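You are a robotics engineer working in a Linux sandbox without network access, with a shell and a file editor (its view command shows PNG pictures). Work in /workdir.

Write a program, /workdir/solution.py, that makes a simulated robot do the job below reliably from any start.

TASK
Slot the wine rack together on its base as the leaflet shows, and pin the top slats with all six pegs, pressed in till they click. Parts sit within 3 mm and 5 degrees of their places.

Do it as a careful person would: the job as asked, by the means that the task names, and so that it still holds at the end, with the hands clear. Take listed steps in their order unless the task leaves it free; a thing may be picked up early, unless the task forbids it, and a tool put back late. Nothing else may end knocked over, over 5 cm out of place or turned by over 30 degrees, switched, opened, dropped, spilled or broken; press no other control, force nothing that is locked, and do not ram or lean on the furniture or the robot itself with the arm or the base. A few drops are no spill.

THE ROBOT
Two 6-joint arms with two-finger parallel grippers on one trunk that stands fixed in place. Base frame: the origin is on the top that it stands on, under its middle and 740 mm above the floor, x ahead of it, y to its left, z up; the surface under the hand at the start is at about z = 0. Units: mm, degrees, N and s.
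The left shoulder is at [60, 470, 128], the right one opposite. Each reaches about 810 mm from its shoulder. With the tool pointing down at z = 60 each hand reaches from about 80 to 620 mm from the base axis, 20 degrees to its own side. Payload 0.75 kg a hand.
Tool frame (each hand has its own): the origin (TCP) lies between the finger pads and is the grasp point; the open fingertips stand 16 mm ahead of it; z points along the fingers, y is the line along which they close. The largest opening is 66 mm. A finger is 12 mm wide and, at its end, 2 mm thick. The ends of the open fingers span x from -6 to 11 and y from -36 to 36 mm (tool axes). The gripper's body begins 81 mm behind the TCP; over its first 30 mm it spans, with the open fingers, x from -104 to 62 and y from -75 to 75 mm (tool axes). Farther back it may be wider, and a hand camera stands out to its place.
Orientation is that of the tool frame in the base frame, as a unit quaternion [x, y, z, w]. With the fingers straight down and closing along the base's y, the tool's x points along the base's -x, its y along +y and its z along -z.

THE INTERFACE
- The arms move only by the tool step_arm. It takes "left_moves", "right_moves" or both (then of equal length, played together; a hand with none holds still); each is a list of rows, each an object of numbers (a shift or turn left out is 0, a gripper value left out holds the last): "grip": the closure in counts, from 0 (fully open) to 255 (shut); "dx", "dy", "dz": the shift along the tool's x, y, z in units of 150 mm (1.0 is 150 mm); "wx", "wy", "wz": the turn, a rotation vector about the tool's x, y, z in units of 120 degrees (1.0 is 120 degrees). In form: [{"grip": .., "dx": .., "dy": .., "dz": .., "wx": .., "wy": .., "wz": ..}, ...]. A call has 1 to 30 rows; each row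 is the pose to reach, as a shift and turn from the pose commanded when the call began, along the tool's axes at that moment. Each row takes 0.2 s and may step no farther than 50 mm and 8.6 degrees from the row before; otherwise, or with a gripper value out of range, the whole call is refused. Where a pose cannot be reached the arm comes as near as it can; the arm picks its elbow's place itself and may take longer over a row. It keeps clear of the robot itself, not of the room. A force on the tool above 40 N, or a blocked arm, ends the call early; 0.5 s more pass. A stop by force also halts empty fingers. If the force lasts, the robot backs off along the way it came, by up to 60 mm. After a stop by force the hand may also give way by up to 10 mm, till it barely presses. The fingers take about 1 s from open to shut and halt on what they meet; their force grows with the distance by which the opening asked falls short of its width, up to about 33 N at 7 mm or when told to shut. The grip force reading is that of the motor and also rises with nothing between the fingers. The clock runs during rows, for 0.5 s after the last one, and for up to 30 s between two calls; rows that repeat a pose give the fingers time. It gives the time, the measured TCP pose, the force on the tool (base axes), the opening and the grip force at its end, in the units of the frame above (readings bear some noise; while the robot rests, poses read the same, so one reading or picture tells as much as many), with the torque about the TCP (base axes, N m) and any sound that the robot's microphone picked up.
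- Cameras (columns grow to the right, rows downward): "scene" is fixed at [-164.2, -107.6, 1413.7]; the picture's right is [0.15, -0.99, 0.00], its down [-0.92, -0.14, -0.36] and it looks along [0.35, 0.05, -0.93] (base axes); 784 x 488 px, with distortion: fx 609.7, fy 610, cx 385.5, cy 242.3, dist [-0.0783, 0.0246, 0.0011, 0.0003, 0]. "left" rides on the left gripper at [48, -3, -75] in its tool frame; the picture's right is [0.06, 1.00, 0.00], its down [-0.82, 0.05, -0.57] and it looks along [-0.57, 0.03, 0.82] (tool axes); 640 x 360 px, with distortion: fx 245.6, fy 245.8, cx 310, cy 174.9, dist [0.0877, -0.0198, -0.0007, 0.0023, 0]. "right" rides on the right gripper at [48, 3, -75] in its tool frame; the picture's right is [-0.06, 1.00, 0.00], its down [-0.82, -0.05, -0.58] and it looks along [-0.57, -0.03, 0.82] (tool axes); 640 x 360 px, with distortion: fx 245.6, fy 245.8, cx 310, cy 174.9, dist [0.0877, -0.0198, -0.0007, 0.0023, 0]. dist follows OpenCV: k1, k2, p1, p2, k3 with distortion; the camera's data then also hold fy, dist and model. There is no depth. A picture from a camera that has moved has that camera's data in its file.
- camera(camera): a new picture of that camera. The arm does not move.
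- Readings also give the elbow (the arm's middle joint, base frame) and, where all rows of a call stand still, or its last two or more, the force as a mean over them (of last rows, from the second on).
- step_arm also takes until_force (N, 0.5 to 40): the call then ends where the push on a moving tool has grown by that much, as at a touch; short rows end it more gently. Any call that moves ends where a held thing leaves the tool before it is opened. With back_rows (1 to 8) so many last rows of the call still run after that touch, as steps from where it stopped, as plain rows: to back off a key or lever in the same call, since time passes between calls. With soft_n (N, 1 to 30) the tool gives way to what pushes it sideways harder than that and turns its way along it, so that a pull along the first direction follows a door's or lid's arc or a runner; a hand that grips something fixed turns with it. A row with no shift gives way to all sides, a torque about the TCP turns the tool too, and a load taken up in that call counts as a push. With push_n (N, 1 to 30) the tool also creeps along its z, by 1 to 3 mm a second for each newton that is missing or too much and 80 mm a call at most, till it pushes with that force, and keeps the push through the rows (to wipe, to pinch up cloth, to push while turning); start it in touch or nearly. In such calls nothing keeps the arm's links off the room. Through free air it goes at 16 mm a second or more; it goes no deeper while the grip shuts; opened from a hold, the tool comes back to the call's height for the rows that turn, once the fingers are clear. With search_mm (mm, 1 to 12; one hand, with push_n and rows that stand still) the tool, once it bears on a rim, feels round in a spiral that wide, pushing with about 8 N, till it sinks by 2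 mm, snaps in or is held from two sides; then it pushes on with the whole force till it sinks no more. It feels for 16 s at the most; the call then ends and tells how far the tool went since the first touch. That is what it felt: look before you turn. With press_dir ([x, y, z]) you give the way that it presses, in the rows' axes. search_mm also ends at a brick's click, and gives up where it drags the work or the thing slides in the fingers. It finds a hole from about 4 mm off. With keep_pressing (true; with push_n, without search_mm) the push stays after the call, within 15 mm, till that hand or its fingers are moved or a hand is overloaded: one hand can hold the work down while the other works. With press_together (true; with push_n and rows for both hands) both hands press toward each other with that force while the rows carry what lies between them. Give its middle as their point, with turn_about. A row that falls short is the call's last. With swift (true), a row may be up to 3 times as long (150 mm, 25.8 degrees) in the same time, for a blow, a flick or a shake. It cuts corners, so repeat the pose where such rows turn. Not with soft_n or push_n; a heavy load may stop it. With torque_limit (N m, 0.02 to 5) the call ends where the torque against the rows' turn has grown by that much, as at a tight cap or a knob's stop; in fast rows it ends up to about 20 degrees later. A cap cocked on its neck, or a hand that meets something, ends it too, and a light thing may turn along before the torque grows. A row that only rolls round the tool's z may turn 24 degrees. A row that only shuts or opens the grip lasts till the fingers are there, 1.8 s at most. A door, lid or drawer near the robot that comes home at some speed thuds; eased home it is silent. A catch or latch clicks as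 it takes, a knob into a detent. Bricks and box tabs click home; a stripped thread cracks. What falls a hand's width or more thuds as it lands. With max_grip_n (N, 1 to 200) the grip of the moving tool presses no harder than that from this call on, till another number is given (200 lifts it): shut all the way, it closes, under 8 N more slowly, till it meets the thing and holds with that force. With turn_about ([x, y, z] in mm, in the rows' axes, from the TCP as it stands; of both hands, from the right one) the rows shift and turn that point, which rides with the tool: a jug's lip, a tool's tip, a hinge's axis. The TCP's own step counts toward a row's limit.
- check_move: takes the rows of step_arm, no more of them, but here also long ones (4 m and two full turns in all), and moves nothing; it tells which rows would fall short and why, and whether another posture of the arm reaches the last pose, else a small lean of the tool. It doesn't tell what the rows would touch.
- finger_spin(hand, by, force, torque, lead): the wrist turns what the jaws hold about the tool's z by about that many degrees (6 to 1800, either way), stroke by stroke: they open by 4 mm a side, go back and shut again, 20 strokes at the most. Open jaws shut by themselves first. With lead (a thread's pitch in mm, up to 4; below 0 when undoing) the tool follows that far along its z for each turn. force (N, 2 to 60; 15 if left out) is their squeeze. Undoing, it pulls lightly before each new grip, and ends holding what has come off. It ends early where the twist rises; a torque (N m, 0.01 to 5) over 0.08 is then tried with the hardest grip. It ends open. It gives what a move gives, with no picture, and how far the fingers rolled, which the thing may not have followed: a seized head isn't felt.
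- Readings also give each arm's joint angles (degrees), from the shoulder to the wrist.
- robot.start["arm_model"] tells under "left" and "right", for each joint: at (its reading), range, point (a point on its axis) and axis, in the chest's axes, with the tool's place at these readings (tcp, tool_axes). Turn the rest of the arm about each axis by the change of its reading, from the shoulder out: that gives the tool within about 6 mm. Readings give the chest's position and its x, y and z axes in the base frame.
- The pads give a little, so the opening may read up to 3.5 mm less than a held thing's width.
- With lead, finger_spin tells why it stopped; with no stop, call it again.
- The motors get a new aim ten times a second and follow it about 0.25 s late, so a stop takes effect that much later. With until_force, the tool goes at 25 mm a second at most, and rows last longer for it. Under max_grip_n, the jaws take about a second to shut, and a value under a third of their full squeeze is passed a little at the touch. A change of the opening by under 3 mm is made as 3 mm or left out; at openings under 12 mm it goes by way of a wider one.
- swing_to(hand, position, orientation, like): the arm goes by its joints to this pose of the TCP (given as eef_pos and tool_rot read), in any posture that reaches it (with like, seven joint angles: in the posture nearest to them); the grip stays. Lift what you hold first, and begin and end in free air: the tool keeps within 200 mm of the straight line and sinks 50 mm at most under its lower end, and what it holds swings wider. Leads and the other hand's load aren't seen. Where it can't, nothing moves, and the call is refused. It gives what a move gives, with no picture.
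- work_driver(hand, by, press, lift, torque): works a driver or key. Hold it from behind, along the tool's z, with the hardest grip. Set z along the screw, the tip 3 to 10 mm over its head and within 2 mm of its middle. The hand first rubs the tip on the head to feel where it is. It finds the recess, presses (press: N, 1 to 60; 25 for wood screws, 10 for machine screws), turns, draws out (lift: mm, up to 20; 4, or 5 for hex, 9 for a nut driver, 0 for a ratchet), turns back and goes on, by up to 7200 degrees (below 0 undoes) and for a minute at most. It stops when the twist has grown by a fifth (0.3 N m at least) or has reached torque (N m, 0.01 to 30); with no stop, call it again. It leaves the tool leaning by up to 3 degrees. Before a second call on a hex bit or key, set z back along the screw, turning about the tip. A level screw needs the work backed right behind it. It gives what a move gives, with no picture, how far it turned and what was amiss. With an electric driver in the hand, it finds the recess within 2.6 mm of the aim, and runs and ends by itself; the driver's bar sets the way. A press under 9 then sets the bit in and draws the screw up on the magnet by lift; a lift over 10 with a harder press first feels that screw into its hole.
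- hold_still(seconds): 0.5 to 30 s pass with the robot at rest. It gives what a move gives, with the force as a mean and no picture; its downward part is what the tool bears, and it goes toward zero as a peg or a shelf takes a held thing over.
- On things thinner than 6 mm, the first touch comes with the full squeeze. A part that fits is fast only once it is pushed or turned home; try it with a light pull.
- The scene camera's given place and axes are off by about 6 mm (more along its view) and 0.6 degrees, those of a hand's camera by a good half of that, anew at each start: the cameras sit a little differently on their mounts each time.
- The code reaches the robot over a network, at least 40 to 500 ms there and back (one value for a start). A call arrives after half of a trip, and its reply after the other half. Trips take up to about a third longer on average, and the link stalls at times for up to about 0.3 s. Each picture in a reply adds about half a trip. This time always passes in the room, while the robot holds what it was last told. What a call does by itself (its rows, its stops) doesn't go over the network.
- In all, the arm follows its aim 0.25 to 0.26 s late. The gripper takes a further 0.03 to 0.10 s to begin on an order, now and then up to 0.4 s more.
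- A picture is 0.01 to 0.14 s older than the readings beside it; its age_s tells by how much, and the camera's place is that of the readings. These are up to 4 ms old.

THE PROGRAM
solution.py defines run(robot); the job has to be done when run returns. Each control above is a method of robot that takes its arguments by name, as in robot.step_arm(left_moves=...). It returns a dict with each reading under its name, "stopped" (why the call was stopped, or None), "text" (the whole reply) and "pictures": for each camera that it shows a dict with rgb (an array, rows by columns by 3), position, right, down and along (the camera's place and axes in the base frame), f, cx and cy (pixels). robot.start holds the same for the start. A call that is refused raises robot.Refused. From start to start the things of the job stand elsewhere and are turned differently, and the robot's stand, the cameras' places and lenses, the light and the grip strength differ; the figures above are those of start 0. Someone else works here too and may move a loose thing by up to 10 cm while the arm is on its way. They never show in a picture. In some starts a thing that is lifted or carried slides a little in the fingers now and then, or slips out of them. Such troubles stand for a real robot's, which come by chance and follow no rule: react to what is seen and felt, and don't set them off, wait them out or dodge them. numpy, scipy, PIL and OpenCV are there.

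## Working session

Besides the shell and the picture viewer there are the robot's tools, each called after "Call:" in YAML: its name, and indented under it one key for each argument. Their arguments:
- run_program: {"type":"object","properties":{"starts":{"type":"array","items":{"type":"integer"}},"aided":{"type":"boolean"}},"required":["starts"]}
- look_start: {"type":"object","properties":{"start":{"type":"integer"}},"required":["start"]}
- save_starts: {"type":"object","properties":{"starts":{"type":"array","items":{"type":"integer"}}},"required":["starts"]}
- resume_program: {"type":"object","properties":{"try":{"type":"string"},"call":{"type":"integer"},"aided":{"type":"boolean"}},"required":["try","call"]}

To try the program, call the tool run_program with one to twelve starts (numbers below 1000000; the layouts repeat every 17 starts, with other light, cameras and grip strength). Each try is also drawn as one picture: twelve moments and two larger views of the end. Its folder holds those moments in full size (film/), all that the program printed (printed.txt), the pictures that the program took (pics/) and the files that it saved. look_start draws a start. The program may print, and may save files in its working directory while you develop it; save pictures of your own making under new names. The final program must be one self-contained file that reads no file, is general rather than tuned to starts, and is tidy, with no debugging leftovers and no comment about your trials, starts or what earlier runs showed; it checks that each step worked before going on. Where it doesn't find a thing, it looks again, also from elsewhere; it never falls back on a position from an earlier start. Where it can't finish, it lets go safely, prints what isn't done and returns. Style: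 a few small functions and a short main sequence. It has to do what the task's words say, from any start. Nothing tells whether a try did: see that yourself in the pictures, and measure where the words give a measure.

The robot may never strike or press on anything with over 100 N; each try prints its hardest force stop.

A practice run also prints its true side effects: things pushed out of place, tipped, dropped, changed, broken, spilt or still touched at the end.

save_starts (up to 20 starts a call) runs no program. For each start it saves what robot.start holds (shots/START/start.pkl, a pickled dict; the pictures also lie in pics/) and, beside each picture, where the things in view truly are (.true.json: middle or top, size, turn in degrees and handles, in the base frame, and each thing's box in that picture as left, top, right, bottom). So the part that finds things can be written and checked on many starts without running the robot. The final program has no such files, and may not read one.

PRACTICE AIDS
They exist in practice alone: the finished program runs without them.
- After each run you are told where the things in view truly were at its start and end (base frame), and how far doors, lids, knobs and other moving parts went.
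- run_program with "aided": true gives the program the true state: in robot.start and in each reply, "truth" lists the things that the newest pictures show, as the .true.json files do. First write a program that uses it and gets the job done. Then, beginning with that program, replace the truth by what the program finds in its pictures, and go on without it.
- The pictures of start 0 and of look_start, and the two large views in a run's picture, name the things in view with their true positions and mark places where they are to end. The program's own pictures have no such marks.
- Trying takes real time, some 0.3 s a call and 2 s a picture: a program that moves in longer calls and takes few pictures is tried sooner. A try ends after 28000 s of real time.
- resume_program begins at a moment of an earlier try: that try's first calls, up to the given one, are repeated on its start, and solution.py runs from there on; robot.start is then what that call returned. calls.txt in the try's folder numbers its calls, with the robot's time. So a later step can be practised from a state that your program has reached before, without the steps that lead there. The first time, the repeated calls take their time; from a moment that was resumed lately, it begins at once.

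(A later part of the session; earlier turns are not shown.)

```bash
cd /workdir; cat src/d_vision.py
```

```text
# ---------------------------------------------------------------- seeing

def lookup(image, pixels):
    flat = pixels.reshape(-1, pixels.shape[-2], 2).astype(np.float32)
    found = cv2.remap(image, flat, None, cv2.INTER_LINEAR, borderMode=cv2.BORDER_REPLICATE)
    return found.reshape(pixels.shape[:-1] + image.shape[2:])


def ramp(value, low, high):
    return np.clip((value - low) / (high - low), 0, 1)


def hidden(eye, points, solids, margin=0.0):
    """Tells which points lie behind any of the posed solids."""
    out, along = np.zeros(len(points), bool), 0.02 + 0.96 * np.linspace(0, 1, 12) ** 1.5
    for solid, T in solids:
        into = inverse(T @ solid.T)
        p = apply(into, points)
        ray = apply(into, eye) - p + 1e-9
        a, b = (solid.low - margin - p) / ray, (solid.high + margin - p) / ray
        near, far = np.minimum(a, b), np.maximum(a, b)
        enter = np.maximum(np.maximum(near[:, 0], near[:, 1]), np.maximum(near[:, 2], 0))
        leave = np.minimum(np.minimum(far[:, 0], far[:, 1]), np.minimum(far[:, 2], 1))
        i = np.flatnonzero((leave > enter) & ~out)
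        if len(i):
            t = enter[i, None] + (leave - enter)[i, None] * along
            out[i] = solid.distance(p[i, None] + t[..., None] * ray[i, None]).min(1) < margin - 0.1
    return out


class Part:
    DOUBT = np.zeros(6)

    def __init__(self, kind):
        self.kind, self.T, self.slot, self.home = kind, None, None, False
        self.last_seen, self.plainness, self.failed_holds = None, 1.0, []

    def lose(self):
        self.last_seen, self.T, self.slot, self.home = copy.copy(self), None, None, False

    def fallen(self):
        return self.kind is not PEG and self.T[2, 2] < 0.7

    def solids(self):
        return [(solid, self.T) for solid in self.kind.solids]

    def middle(self):
        return apply(self.T, self.kind.middle)

    def nudge(self, step):
        self.T = self.T @ twist(step)


class Sight:
    """A picture with its camera model."""
    DOUBT = np.array([0.3, 0.3, 0.3, 0.06, 0.06, 0.06])

    def __init__(self, owner, picture, arms):
        self.owner, self.q = owner, owner.posture_at(picture)
        self.postures = [(arm, arm.q) for arm in arms]
        self.focal = np.array([picture['f'], picture['fy']], np.float32)
        self.centre = np.array([picture['cx'], picture['cy']], np.float32)
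        self.distortion = [float(k) for k in picture['dist'][:4]]
        self.image = cv2.GaussianBlur(picture['rgb'].astype(np.float32), (0, 0), 0.6)
        self.size, self.wobble = np.array(self.image.shape[1::-1]), np.eye(4)
        self.refresh()

    def nudge(self, step):
        self.wobble = self.wobble @ twist(step)
        self.refresh()

    def refresh(self):
        T, self.leverage = self.owner.camera(self.q)
        self.T = T @ self.wobble

    def pixels(self, local):
        depth = np.maximum(local[..., 2], 1)
        x, y = local[..., 0] / depth, local[..., 1] / depth
        k1, k2, p1, p2 = self.distortion
        r = np.minimum(x * x + y * y, 2.6)
        a, xy = 1 + r * (k1 + k2 * r), 2 * x * y
        return np.stack([x * a + p1 * xy + p2 * (r + 2 * x * x),
                         y * a + p2 * xy + p1 * (r + 2 * y * y)], -1) * self.focal + self.centre

    def project(self, points):
        return self.pixels(apply(inverse(self.T).astype(points.dtype), points))

    def shows(self, pixels, border=3):
        u, v = pixels[..., 0], pixels[..., 1]
        return (u > border) & (v > border) & (u < self.size[0] - 1 - border) & (v < self.size[1] - 1 - border)

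    def table_colours(self):
        x, y = combinations(np.arange(150, 550, 10.0), np.arange(-550, 551, 10.0))
        pixels = self.project(np.c_[x, y, 0 * x])
        colours = lookup(self.image, pixels)[self.shows(pixels)]
        return colours[(colours[:, 1] > 70) & (colours[:, 1] < 220)]

    def classify(self, table):
        """Maps how much each pixel looks like light wood, dark wood and bare table."""
        smooth = cv2.GaussianBlur(self.image, (0, 0), 0.7)
        red, green, blue = cv2.split(cv2.log((smooth + 10) / (table + 10).astype(np.float32)))
        redness, yellowness = red - green, green - blue
        glare, gloom = ramp(smooth[..., 0], 225, 245), 1 - ramp(green, -0.7, -0.3)
        light = ramp(yellowness - 0.5 * np.maximum(redness, 0) + 0.05 * glare - 0.06 * gloom, 0.07, 0.15)
        dark = (1 - light) * ramp(redness, 0.05, 0.11) * ramp(redness - yellowness, 0.02, 0.08)
        self.classes = cv2.merge([light, dark, (1 - light - dark) * ramp(green, -0.9, -0.65)])

    def trace(self, parts, others=()):
        """For each part, the edge samples that this camera can see."""
        self.refresh()
        facing = [self.facing_edges(part) for part in parts]
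        points = np.vstack([apply(p.T, E[:, :3] + 0.4 * unit(E[:, 6:9] + E[:, 9:12])) for p, E in zip(parts, facing)])
        eye = self.T[:3, 3]
        clear = ~hidden(eye, points, self.robot_solids(), 1.5)
        clear[clear] = ~hidden(eye, points[clear], [s for part in [*parts, *others] for s in part.solids()])
        groups = np.split(clear, np.cumsum([len(E) for E in facing])[:-1])
        return [Trace(self, part, E[keep]) for part, E, keep in zip(parts, facing, groups) if keep.sum() > 3]

    def robot_solids(self):
        solids = [solid for arm, q in self.postures for solid in arm.solids(q)]
        return [(hull, T) for hull, T in solids if hull.distance(apply(inverse(T), self.T[:3, 3])) > 4]

    def silhouette(self, points):
        """A mask of the pixels that a convex thing covers."""
        local, mask = apply(inverse(self.T), points), np.zeros(self.image.shape[:2], np.uint8)
        if (local[:, 2] > 10).any():
            outline = cv2.convexHull(np.round(self.pixels(local[local[:, 2] > 10])).astype(np.int32))
            cv2.polylines(cv2.fillConvexPoly(mask, outline, 1), [outline], True, 1, 4)
        return mask > 0

    def facing_edges(self, part):
        E, A = part.kind.edges, inverse(self.T) @ part.T
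        view = unit(inverse(A)[:3, 3] - E[:, :3])
        one, other = (view * E[:, 6:9]).sum(1), (view * E[:, 9:12]).sum(1)
        outline = (one > 0) != (other > 0)
        crease = ((E[:, 6:9] * E[:, 9:12]).sum(1) < 0.8) & (np.minimum(one, other) > 0.1)
        local = apply(A, E[:, :3])
        return np.c_[E, outline][(outline | crease) & (local[:, 2] > 20) & self.shows(self.pixels(local))]


class Trace:
    """The visible edges of one part in one picture."""

    def __init__(self, sight, part, edges):
        self.sight, self.part, self.edges = sight, part, edges
        self.outline, self.across, self.matched = edges[:, 13], np.abs(edges[:, 3]) < 0.7, 0 * edges[:, 0]
        self.place()

    def place(self):
        E, pixels = self.edges, self.sight.pixels
        self.A = inverse(self.sight.T) @ self.part.T
        self.local, R = apply(self.A, E[:, :3]), self.A[:3, :3].T
        self.at = pixels(self.local)
        along = pixels(self.local + 0.5 * E[:, 3:6] @ R) - self.at
        outward = pixels(self.local + 0.2 * (E[:, 6:9] + E[:, 9:12]) @ R) - self.at
        normal = unit(along)[:, ::-1] * [1, -1]
        self.normal = normal * np.where((outward * normal).sum(1) < 0, -1, 1)[:, None]
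        self.weight = np.minimum(norm(along) * E[:, 12] / 2, 1.5)

    def evidence(self, moves, reach):
        """How well the edges would lie on the picture after each of these moves in the camera's axes."""
        pick = slice(None, None, 1 + len(self.edges) * len(moves) // 40000)
        moves = moves.astype(np.float32)
        at = self.sight.pixels(self.local[pick].astype(np.float32) @ np.swapaxes(moves[:, :3, :3], 1, 2)
                               + moves[:, None, :3, 3])
        step = (reach * self.normal[pick]).astype(np.float32)
        anything, colour = np.ones(3, 'f'), np.eye(3, dtype='f')[self.part.kind.colour]
        change = np.abs(lookup(self.sight.image, at - step) - lookup(self.sight.image, at + step)) @ anything
        inner, outer = (lookup(self.sight.classes, at + k * step) for k in (-1, 1))
        edge = outer @ anything * change / (change + 60) + outer @ (anything - colour) * self.outline[pick]
        score = inner @ colour * edge - 0.3 * inner @ (anything - colour)
        return (score * self.sight.shows(at, 0)) @ self.weight[pick] * pick.step

    def match(self, spread):
        """Distances to the nearest fitting edges in the picture, and how clear those are."""
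        reach = int(np.ceil(2.5 * spread)) + 3
        steps = np.arange(-reach, reach + 1)
        normal = self.normal[:, None]
        line, beside = self.at[:, None] + steps[:, None] * normal, 1.2 * normal[..., ::-1] * [-1, 1]
        colours = sum(lookup(self.sight.image, line + k * beside) for k in (-1, 0, 1)) / 3
        slope = norm(colours[:, 2:] - colours[:, :-2])
        contrast = (slope / ((colours[:, 2:] + colours[:, :-2]).sum(2) / 4 + 40))[:, 1:-1] ** 2
        inside = lookup(self.sight.classes, line[:, 2:-2] - 2 * normal)[..., self.part.kind.colour]
        peak = (slope[:, 1:-1] >= slope[:, :-2]) & (slope[:, 1:-1] > slope[:, 2:])
        clarity = contrast / (contrast + 0.01) * (0.15 + 0.85 * inside) * peak
        best = (clarity * np.exp(-0.5 * (steps[2:-2] / (spread + 0.5)) ** 2)).argmax(1)
        row = np.arange(len(best))
        a, m, c = slope[row, best], slope[row, best + 1], slope[row, best + 2]
        fine = np.clip(0.5 * (a - c) / np.minimum(a - 2 * m + c, -1e-6), -0.5, 0.5)
        return steps[2:-2][best] + fine, clarity[row, best]

    def equations(self, spread):
        """Normal equations for a small twist of the part in its own axes."""
        self.place()
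        error, clarity = self.match(spread)
        weight = self.weight * clarity / (1 + (error / (0.6 * spread)) ** 2)
        self.matched = self.weight * (np.abs(error) < 1) * ramp(clarity, 0.05, 0.3)
        moved = self.sight.pixels(self.local + 0.1 * self.A[:3, :3].T[:, None])
        slope = 10 * ((moved - self.at) * self.normal).sum(2).T
        J = np.c_[slope, np.radians(np.cross(self.edges[:, :3], slope))]
        return J.T * weight @ J, J.T @ (weight * error)


def best_step(score, covariance, reaches, samples):
    """Searches the likely steps for the one that scores best, at ever finer scales."""
    best = centre = np.zeros(len(covariance))
    for reach in reaches:
        steps = RANDOM.multivariate_normal(centre, covariance, samples, method='eigh', check_valid='ignore')
        steps[:2] = best, centre
        elite = steps[np.argsort(-score(steps, reach))[:samples // 16]]
        best, centre = elite[0], elite[:len(elite) // 2].mean(0)
        covariance = 0.8 * (elite - centre).T @ (elite - centre) / len(elite) + 0.1 * covariance
    return best


class Belief:
    """A Kalman filter over the cameras' true geometry and the poses of all parts."""

    def __init__(self, things):
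        ends = np.cumsum([len(thing.DOUBT) for thing in things])
        self.slots = {thing: np.arange(end - len(thing.DOUBT), end) for thing, end in zip(things, ends)}
        self.P, self.strayed = np.zeros((ends[-1], ends[-1])), np.zeros(ends[-1])
        for thing in things:
            self.forget(thing, np.diag(thing.DOUBT ** 2))

    def covariance(self, thing):
        return self.P[np.ix_(self.slots[thing], self.slots[thing])]

    def forget(self, thing, covariance):
        i = self.slots[thing]
        self.P[i], self.P[:, i], self.strayed[i] = 0, 0, 0
        self.P[np.ix_(i, i)] = covariance + 1e-5 * np.eye(len(i))

    def push(self, thing, step):
        thing.nudge(step)
        self.strayed = self.strayed.copy()
        self.strayed[self.slots[thing]] += step

    def loosen(self, parts, doubt, frame):
        """Allows for the parts having moved together by about doubt, in the axes of frame."""
        G = np.zeros((len(self.P), 6))
        for part in parts:
            G[self.slots[part]] = carry_over(inverse(frame) @ part.T) * doubt
        self.P = self.P + G @ G.T

    def update(self, traces, spreads, keep=True):
        """Fits everything to the traced edges; with keep, the filter also grows surer."""
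        sights = list(dict.fromkeys(trace.sight for trace in traces))
        known = len(self.P)
        slots = {**self.slots, **{s: known + 6 * k + np.arange(6) for k, s in enumerate(sights)}}
        prior = np.diag(np.r_[np.zeros(known), np.tile(Sight.DOUBT ** -2, len(sights))])
        prior[:known, :known] = np.linalg.inv(self.P)
        total = np.r_[self.strayed, np.ravel([untwist(s.wobble) for s in sights])]
        for spread in spreads:
            H, b = prior.copy(), -prior @ total
            for trace in traces:
                h, g = trace.equations(spread)
                back = -carry_over(trace.A)
                J = np.c_[np.eye(6), back, back @ trace.sight.leverage] / spread
                i = np.r_[slots[trace.part], slots[trace.sight], slots[trace.sight.owner]]
                H[np.ix_(i, i)] += J.T @ h @ J
                b[i] += J.T @ g / spread
            step = np.linalg.solve(H, b)
            total += step
            for thing, i in slots.items():
                if getattr(thing, 'T', True) is not None:
                    thing.nudge(step[i])
        self.strayed = total[:known] * (not keep)
        if keep:
            P = np.linalg.inv(H)[:known, :known]
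            self.P = (P + P.T) / 2


def agreement(traces, parts=None):
    """The share of the traced edges, or of these parts', that was found in the pictures, and their amount."""
    traces = [trace for trace in traces if parts is None or trace.part in parts]
    amount = sum(trace.weight.sum() for trace in traces)
    return sum(trace.matched.sum() for trace in traces) / (amount + 1e-9), amount


def likeness(traces, parts=None):
    """Like agreement, but the edges across a part, which alone show a shift along it, have to fit as well."""
    share, amount = agreement(traces, parts)
    found, sought = 5 + sum(np.array([trace.matched, trace.weight]) @ trace.across
                            for trace in traces if parts is None or trace.part in parts) + np.zeros(2)
    return min(share, 1.25 * found / sought), amount
```

```bash
cd /workdir; cat src/e_find.py
```

```text
# ---------------------------------------------------------------- finding parts on the table

CELL, CORNER, CELLS = 3.0, np.array([-12.0, -696.0]), (268, 464)


def unexplained(sight, known):
    """The picture's class maps without what the robot and the known parts account for."""
    sight.refresh()
    classes = sight.classes.copy()
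    for part in known:
        classes[sight.silhouette(apply(part.T, part.kind.points)), :BARE] = 0
    for hull, T in sight.robot_solids():
        classes[sight.silhouette(apply(T, hull.corners))] = 0
    return classes


def votes(sights, maps, colour, level):
    """From -1 to 1 for each cell at this height: is it filled with this colour, as seen from all sides?"""
    x, y = np.meshgrid(*((np.arange(n // 4) * 4 + 1.5) * CELL + c for n, c in zip(CELLS, CORNER)))
    total = np.zeros(CELLS[::-1] + (3,), np.float32)
    for sight, classes in zip(sights, maps):
        local = apply(inverse(sight.T), np.dstack([x, y, 0 * x + level])).astype(np.float32)
        sharpness = cv2.resize(np.minimum(sight.focal[0] / norm(local), 1) * (local[..., 2] > 0), CELLS)[..., None]
        total += sharpness * cv2.remap(classes, cv2.resize(sight.pixels(local), CELLS), None, cv2.INTER_LINEAR)
    return (total[..., colour] - total[..., BARE]) / (total.sum(2) + 0.4)


def stencils(kind, rest):
    """For a few heights, weights that reward the part's section and punish the space round it."""
    reach = int(norm(apply(rest, kind.edges[:, :3])[:, :2]).max() / CELL) + 6
    x, y = np.meshgrid(*[np.arange(-reach, reach + 1) * CELL] * 2)
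    top = apply(rest, kind.edges[:, :3])[:, 2].max()
    levels = (0.35 * top, 0.8 * top, top + 22)
    distances = [distance_to(kind.wood, apply(inverse(rest), np.dstack([x, y, 0 * x + z]))) for z in levels]
    near = cv2.dilate(np.uint8(np.minimum(*distances[:2]) < 0), np.ones((9, 9), np.uint8)) > 0
    out = []
    for level, distance in zip(levels, distances):
        inside, ring = distance < 0, near & (distance > 3)
        weights = inside / max(inside.sum(), 1) - 0.5 * ring / ring.sum()
        out.append((level, np.float32(weights * (0.4 if inside.any() else 0.2) * 1.4)))
    return out


def candidates(sights, known, kind, rest):
    """Likely poses of a part of this kind on the table, best first."""
    maps = [unexplained(sight, known) for sight in sights]
    layers = [(votes(sights, maps, kind.colour, level), weights) for level, weights in stencils(kind, rest)]
    headings = {PEG: range(0, 360, 15), LEAFLET: range(-130, -49, 3)}.get(kind, range(0, 180, 3))
    best, best_heading = np.full(CELLS[::-1], -9, np.float32), np.zeros(CELLS[::-1])
    for heading in headings:
        score = 0
        for layer, weights in layers:
            M = cv2.getRotationMatrix2D((len(weights) // 2,) * 2, -heading, 1)
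            score += cv2.filter2D(layer, -1, cv2.warpAffine(weights, M, weights.shape), borderType=cv2.BORDER_CONSTANT)
        best_heading[score > best] = heading
        best = np.maximum(best, score)
    j, i = np.nonzero((best == cv2.dilate(best, np.ones((7, 7), np.uint8))) & (best > 0.05))
    order = np.argsort(-best[j, i])[:40]
    i, j = i[order], j[order]
    return shift(CORNER[0] + CELL * i, CORNER[1] + CELL * j) @ turn('z', best_heading[j, i]) @ rest


def overlap(part, others):
    """How deep the part reaches into any of the others."""
    return max([-distance_to(b.kind.solids, apply(inverse(b.T) @ a.T, a.kind.inner_points)).min()
                for other in others for a, b in ((part, other), (other, part))], default=-99)


def remember(*things):
    return [(thing, dict(vars(thing))) for thing in things]


def restore(states):
    for thing, state in states:
        vars(thing).update(state)


class Scene:
    """The parts, the cameras, and what is believed about them."""

    def __init__(self, start):
        self.arms = [Arm('left', 1, start), Arm('right', -1, start)]
        self.overview = SceneCamera(start)
        self.parts = [Part(kind) for kind, count in (
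            (BASE, 1), (HOLDER, 1), (DRILLED, 2), (NOTCHED, 2), (RAIL, 4), (SLAT, 3), (LEAFLET, 1), (PEG, 6))
            for _ in range(count)]
        self.base, self.table_colour = self.parts[0], {}
        self.belief, self.phantoms = Belief([*self.arms, self.overview, *self.parts]), []

    def known(self, but=()):
        return [part for part in self.parts if part.T is not None and part not in but]

    def missing(self):
        return [part for part in self.parts if part.T is None]

    def loose(self):
        return [part for part in self.known(self.fast()) if part.kind in HOLDS and not part.home]

    def rack(self):
        return [self.base] + [part for part in self.known() if part.slot is not None]

    def fast(self):
        """The parts that cannot be taken off the rack: pressed pegs, slats with a peg, planks with others on top."""
        racked = self.rack()[1:]
        top = max((part.slot[2, 3] for part in racked), default=0)
        pinned = [part.slot[1, 3] for part in racked if part.kind is PEG]
        return [part for part in racked
                if {PEG: part.home, SLAT: part.slot[1, 3] in pinned}.get(part.kind, part.slot[2, 3] < top)]

    def solids(self, but=()):
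        return [solid for part in self.known([*but, *(arm.load for arm in self.arms)]) for solid in part.solids()]

    def other(self, arm):
        return self.arms[arm is self.arms[0]]

    def room(self, arm, solids, other_at=None):
        """What this arm has to keep clear of; the other arm is taken to be parked unless its posture is given."""
        other = self.other(arm)
        if other_at is None:
            return Room(TABLE + FIXTURES + solids + other.solids(other.parked()))
        return Room(TABLE + FIXTURES + solids + other.solids(other_at) + (other.load.solids() if other.load else []))

    def set_down(self, part, T, doubt):
        """Takes the part to be resting at about T."""
        part.T = part.kind.righted(T)
        self.belief.forget(part, 0)
        self.slide([part], doubt)

    def unsettle(self, part, doubt):
        """Allows for the part having shifted and tipped by about doubt."""
        self.belief.loosen([part], doubt * np.array([1.5, 1, 1, 2, 0.7, 0.7]), part.T @ shift(*part.kind.middle))

    def slide(self, parts, doubt):
        """Allows for the parts having slid over the table together by about doubt."""
        heading = 120 / norm(parts[0].kind.high - parts[0].kind.low)
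        self.belief.loosen(parts, doubt * np.array([1, 1, 0.01, 0.005, 0.005, heading]), shift(*parts[0].middle()))

    def jiggle(self, doubt):
        """Allows for the play in the rack's joints: planks tip sideways, slats slide along."""
        for part in self.rack()[1:]:
            play = (0.3, 0.05, 0.03, 0.05, 0.01, 0.02) if part.kind is SLAT else (0.05, 0.05, 0.02, 0.12, 0.01, 0.02)
            self.belief.loosen([part], doubt * np.array(play), part.T)

    def traces(self, sights, parts):
        return [trace for sight in sights for trace in sight.trace(parts, self.known(parts))]

    def realign(self, parts, sights, reaches, covariance=None, samples=200):
        """Moves doubtful parts together to where they fit these pictures best, and tells how well."""
        traces = sorted(self.traces(sights, parts), key=lambda trace: -trace.weight.sum())[:4 + 2 * len(parts)]
        frame = parts[0].T
        views = [inverse(trace.sight.T) @ frame for trace in traces]

        def score(steps, reach):
            moves = twist(steps)
            return sum(t.evidence(A @ moves @ inverse(A), reach) for t, A in zip(traces, views)) + np.zeros(len(steps))

        best = best_step(score, self.belief.covariance(parts[0]) if covariance is None else covariance, reaches, samples)
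        for part in parts:
            part.T = frame @ twist(best) @ inverse(frame) @ part.T
        return score(best[None], 1.5)[0] / (agreement(traces)[1] + 20)

    def learn_colours(self, sights):
        for owner in (*self.arms, self.overview):
            colours = np.vstack([sight.table_colours() for sight in sights if sight.owner is owner])
            redness = colours[:, 0] / colours[:, 1]
            self.table_colour[owner] = np.median(colours[redness < np.percentile(redness, 50)], 0)
        for sight in sights:
            sight.classify(self.table_colour[sight.owner])

    def calibrate(self, owner, sights):
        """Learns a camera's true geometry from its pictures of the known parts; tells how well they fit then."""
        for share, reaches in ((1.0, (14, 12, 10, 8, 6)), (0.1, (6, 5, 4, 3, 2, 2))):
            traces = self.traces(sights, self.known())
            step = best_step(lambda steps, reach: sum(t.evidence(twist(-steps @ t.sight.leverage.T), reach)
                                                      for t in traces) + np.zeros(len(steps)),
                             share * self.belief.covariance(owner), reaches, 400)
            self.belief.push(owner, step)
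        self.belief.update(self.traces(sights, self.known()), (3, 2, 2), keep=False)
        traces = self.traces(sights, self.known())
        self.belief.update(traces, (1.5, 1, 1), keep=False)
        return agreement(traces)[0]

    def find_base(self, sights):
        """Finds the base in the overview and calibrates both arms on it."""
        overviews, guesses = [sight for sight in sights if sight.owner is self.overview], []
        for source in (overviews, sights):
            for T in candidates(source, [], BASE, BASE.rest)[:4]:
                self.set_down(self.base, T, 15.0)
                guesses.append((self.realign([self.base], overviews[-2:], (6, 4, 2.5, 1.5)), self.base.T))
        for _, T in sorted(guesses, key=lambda guess: -guess[0])[:3]:
            self.set_down(self.base, T, 15.0)
            before = remember(self.belief, self.overview, *self.arms, *sights)
            self.belief.update(self.traces(overviews, [self.base]), (2, 1, 1))
            if all(self.calibrate_surely(arm, [s for s in sights if s.owner is arm]) for arm in self.arms):
                return
            restore(before)
        self.base.T = None

    def calibrate_surely(self, arm, sights):
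        things = self.belief, self.base, self.overview, *self.arms, *sights
        before, tries = remember(*things), []
        while len(tries) < 5 and not any(fit > 0.75 for fit, _ in tries):
            restore(before)
            tries.append((self.calibrate(arm, sights), remember(*things)))
        fit, state = max(tries, key=lambda attempt: attempt[0])
        restore(state)
        self.belief.update(self.traces(sights, [self.base]), (1,))
        return fit > 0.55

    def place_missing(self, missing, sights, rejected):
        """Puts each missing part on the best free candidate."""
        for kind in dict.fromkeys(part.kind for part in missing):
            found = iter(candidates(sights, self.known(), kind, kind.rest))
            for part in [part for part in missing if part.kind is kind]:
                if not any(self.try_candidate(part, T, self.near_enough(part, sights), rejected) for T in found):
                    part.T = None

    def near_enough(self, part, sights):
        return [sight for sight in sights if part.kind is not PEG or sight.owner is not self.overview]

    def place_lost(self, part, sights):
        """Puts a part where it fits best: where it was last seen, or standing, lying or leaning somewhere else."""
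        kind, others, fits = part.kind, self.known(), [(0.2, None)]
        rests = [kind.lying(turn('x', angle)) for angle in (0, 90, -90)[:3 - (kind in REVERSIBLE)]] * (kind is not PEG)
        guesses = [T for rest in rests for T in [*candidates(sights, others, kind, rest)[:3], *self.landings(part, rest)]]
        for T in [part.last_seen.T] + guesses:
            for doubt in (0.5, 6.0)[:1 + (kind is not PEG)]:
                self.set_down(part, T, 4.0)
                self.unsettle(part, doubt)
                fit = self.realign([part], self.near_enough(part, sights), (6, 4, 2.5, 1.5), samples=300)
                fits.append((fit * (overlap(part, others) < 4), part.T))
        part.T = max(fits, key=lambda fit: fit[0])[1]
        if part.T is not None:
            self.set_down(part, part.T, 2.0)
            self.unsettle(part, 2.0)

    def landings(self, part, rest):
        """Poses in which the part may have landed, also on top of others, if it fell from where it was last seen."""
        (x, y, z), along = part.last_seen.middle(), part.last_seen.T[:2, 0]
        room = Room(self.solids([part]))
        for dx, dy, heading in RANDOM.normal([0, 0, np.degrees(np.arctan2(*along[::-1]))], [15, 15, 8], (3, 3)):
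            fall = shift(x + dx, y + dy, np.linspace(z, 0, 60)) @ turn('z', heading) @ rest
            yield fall[np.argmax(np.r_[room.gaps([(part.kind.points, fall[1:], 0)], 1.0) < 0, True])]

    def try_candidate(self, part, T, sights, rejected):
        part.T, small, fits = T, part.kind is PEG, []
        if any(kind is part.kind and norm(part.middle() - at) < 10 for kind, at in rejected):
            return False
        if overlap(part, self.known([part])) > (2.5 if small or part.kind is SLAT else 3.5):
            return False
        about = shift(*part.middle())
        for T in [T] + [about @ turn('z', 180) @ inverse(about) @ T] * small:
            self.set_down(part, T, 6.0 if part.kind in (PEG, LEAFLET) else 2.5)
            fits.append((self.realign([part], sights, (4, 2.5, 1.5)), part.T))
        fit, T = max(fits, key=lambda fit: fit[0])
        self.set_down(part, T, 3.0)
        return not small or fit > 0.4 and overlap(part, self.known([part])) < 2.5

    def sort_boards(self, boards, sights):
        """Tells the drilled boards from the notched ones by their top edges."""
        def fit(part, kind):
            guess = Part(kind)
            guess.T = part.T
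            traces = [trace for sight in sights for trace in sight.trace([guess], self.known([part]))]
            for trace in traces:
                trace.equations(1)
            return agreement(traces)[0]

        kinds = sorted((part.kind for part in boards), key=lambda kind: kind is NOTCHED)
        for part, kind in zip(sorted(boards, key=lambda p: fit(p, NOTCHED) - fit(p, DRILLED)), kinds):
            part.kind = kind

    def recalibrate_overview(self, sights):
        self.belief.forget(self.overview, np.diag(self.overview.DOUBT ** 2) / 4)
        overviews = [sight for sight in sights if sight.owner is self.overview]
        self.calibrate(self.overview, overviews[-1:])
        self.belief.update(self.traces(overviews, self.known()), (1,))

    def find(self, sights):
        """Looks for all missing parts in these pictures: first the large ones, then the pegs."""
        for small in (False, True):
            wanted, rejected = [part for part in self.missing() if (part.kind is PEG) == small], list(self.phantoms)
            for part in wanted:
                if part.last_seen:
                    self.place_lost(part, sights)
            self.sift(wanted, sights)
            for _ in range(4):
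                missing = [part for part in wanted if part.T is None and (small or not part.last_seen)]
                self.place_missing(missing, sights, rejected)
                wrong = self.sift(missing, sights)
                rejected += wrong
                if not wrong:
                    break
        self.belief.update(self.traces(sights, self.known()), (1,))

    def sift(self, parts, sights):
        """Fits those of the parts that have just been placed, and takes back the ones that do not show there."""
        fresh, wrong = [part for part in parts if part.T is not None], []
        traces = self.fit_fresh(fresh, sights) if fresh else []
        for part in fresh:
            share, amount = likeness([t for t in traces if self.near_enough(part, [t.sight])], [part])
            if share < (0.53 if part.kind is PEG else 0.45) or amount < 15:
                wrong.append((part.kind, part.middle()))
                part.T = None
            elif part.last_seen and norm(part.middle() - part.last_seen.middle()) < 3:
                part.plainness *= 0.6
        return wrong

    def fit_fresh(self, fresh, sights):
        self.belief.update(self.traces(sights, self.known()), (2, 1.5), keep=False)
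        self.sort_boards([part for part in fresh if part.kind in (NOTCHED, DRILLED)], sights)
        for part in fresh:
            if part.kind is not PEG:
                self.realign([part], sights, (4, 2.5, 1.5), np.diag([15.0 ** 2, 0, 0, 0, 0, 0]), 64)
        traces = self.traces(sights, self.known())
        self.belief.update(traces, (1.5, 1, 1), keep=False)
        return traces

    def follow(self, sights, doubtful=()):
        """Follows all parts in new pictures; those that are no longer where they were count as missing."""
        for part in self.known(self.rack() + [arm.load for arm in self.arms]):
            self.slide([part], 0.15)
        self.slide(self.rack(), 0.3)
        self.jiggle(1.0)
        for arm in self.arms:
            self.belief.P[arm_joints := self.belief.slots[arm][:6], arm_joints] += 0.01 ** 2
        for part in doubtful:
            self.realign([part], sights, (6, 4, 2.5, 1.5))
        traces = self.traces(sights, self.known())
        self.belief.update(traces, (2.5, 1.5, 1, 1))
        astray = [part for part in self.known() if self.is_astray(part, traces)]
        for part in astray:
            if part.slot is None or self.base not in astray:
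                self.chase(part, sights)
        return traces

    def is_astray(self, part, traces):
        """Tells whether the part is not where it was thought to be. The base stands for all that is fast on it."""
        fast = self.fast()
        share, amount = likeness(traces, [part, *fast * (part is self.base)])
        if part.kind is PEG:
            return share < 0.22 * part.plainness and amount > 25 and not part.home
        return share < (0.15 if part in fast else 0.35) * part.plainness and amount > (100 if part in fast else 60)

    def chase(self, part, sights):
        """Seeks a part ever farther from where it was; if it is not there, it counts as missing."""
        group = self.rack() if part is self.base else [part]
        before = remember(self.belief, self.overview, *self.arms, *self.parts, *sights)
        holder = next((arm for arm in self.arms if arm.load is part), None)
        for far in (1, 4, 8)[:2 + (part is self.base)]:
            if holder:
                self.belief.loosen(group, [4 * far, 1, 4 * far, 2, 6 * far + 12 * (part.kind is PEG), 2], holder.pose())
            elif part.slot is not None or part.fallen():
                self.unsettle(part, 2.5 * far)
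            else:
                self.slide(group, 7.0 * (far if part is self.base else 1))
            self.realign(group, sights, (10, 7, 5, 3, 2, 1.5), samples=300 * far)
            traces = self.traces(sights, group)
            self.belief.update(traces, (2.5, 1.5, 1, 1))
            share, amount = likeness(traces)
            if share > 0.45 and amount > 15:
                part.home = part.home and (part in self.fast() or misfit(self, part, part.slot).max() < 3)
                return
            restore(before)
        if holder or part is self.base:
            part.plainness *= 0.8
            raise Trouble('the %s cannot be made out' % part.kind.name)
        part.lose()
```

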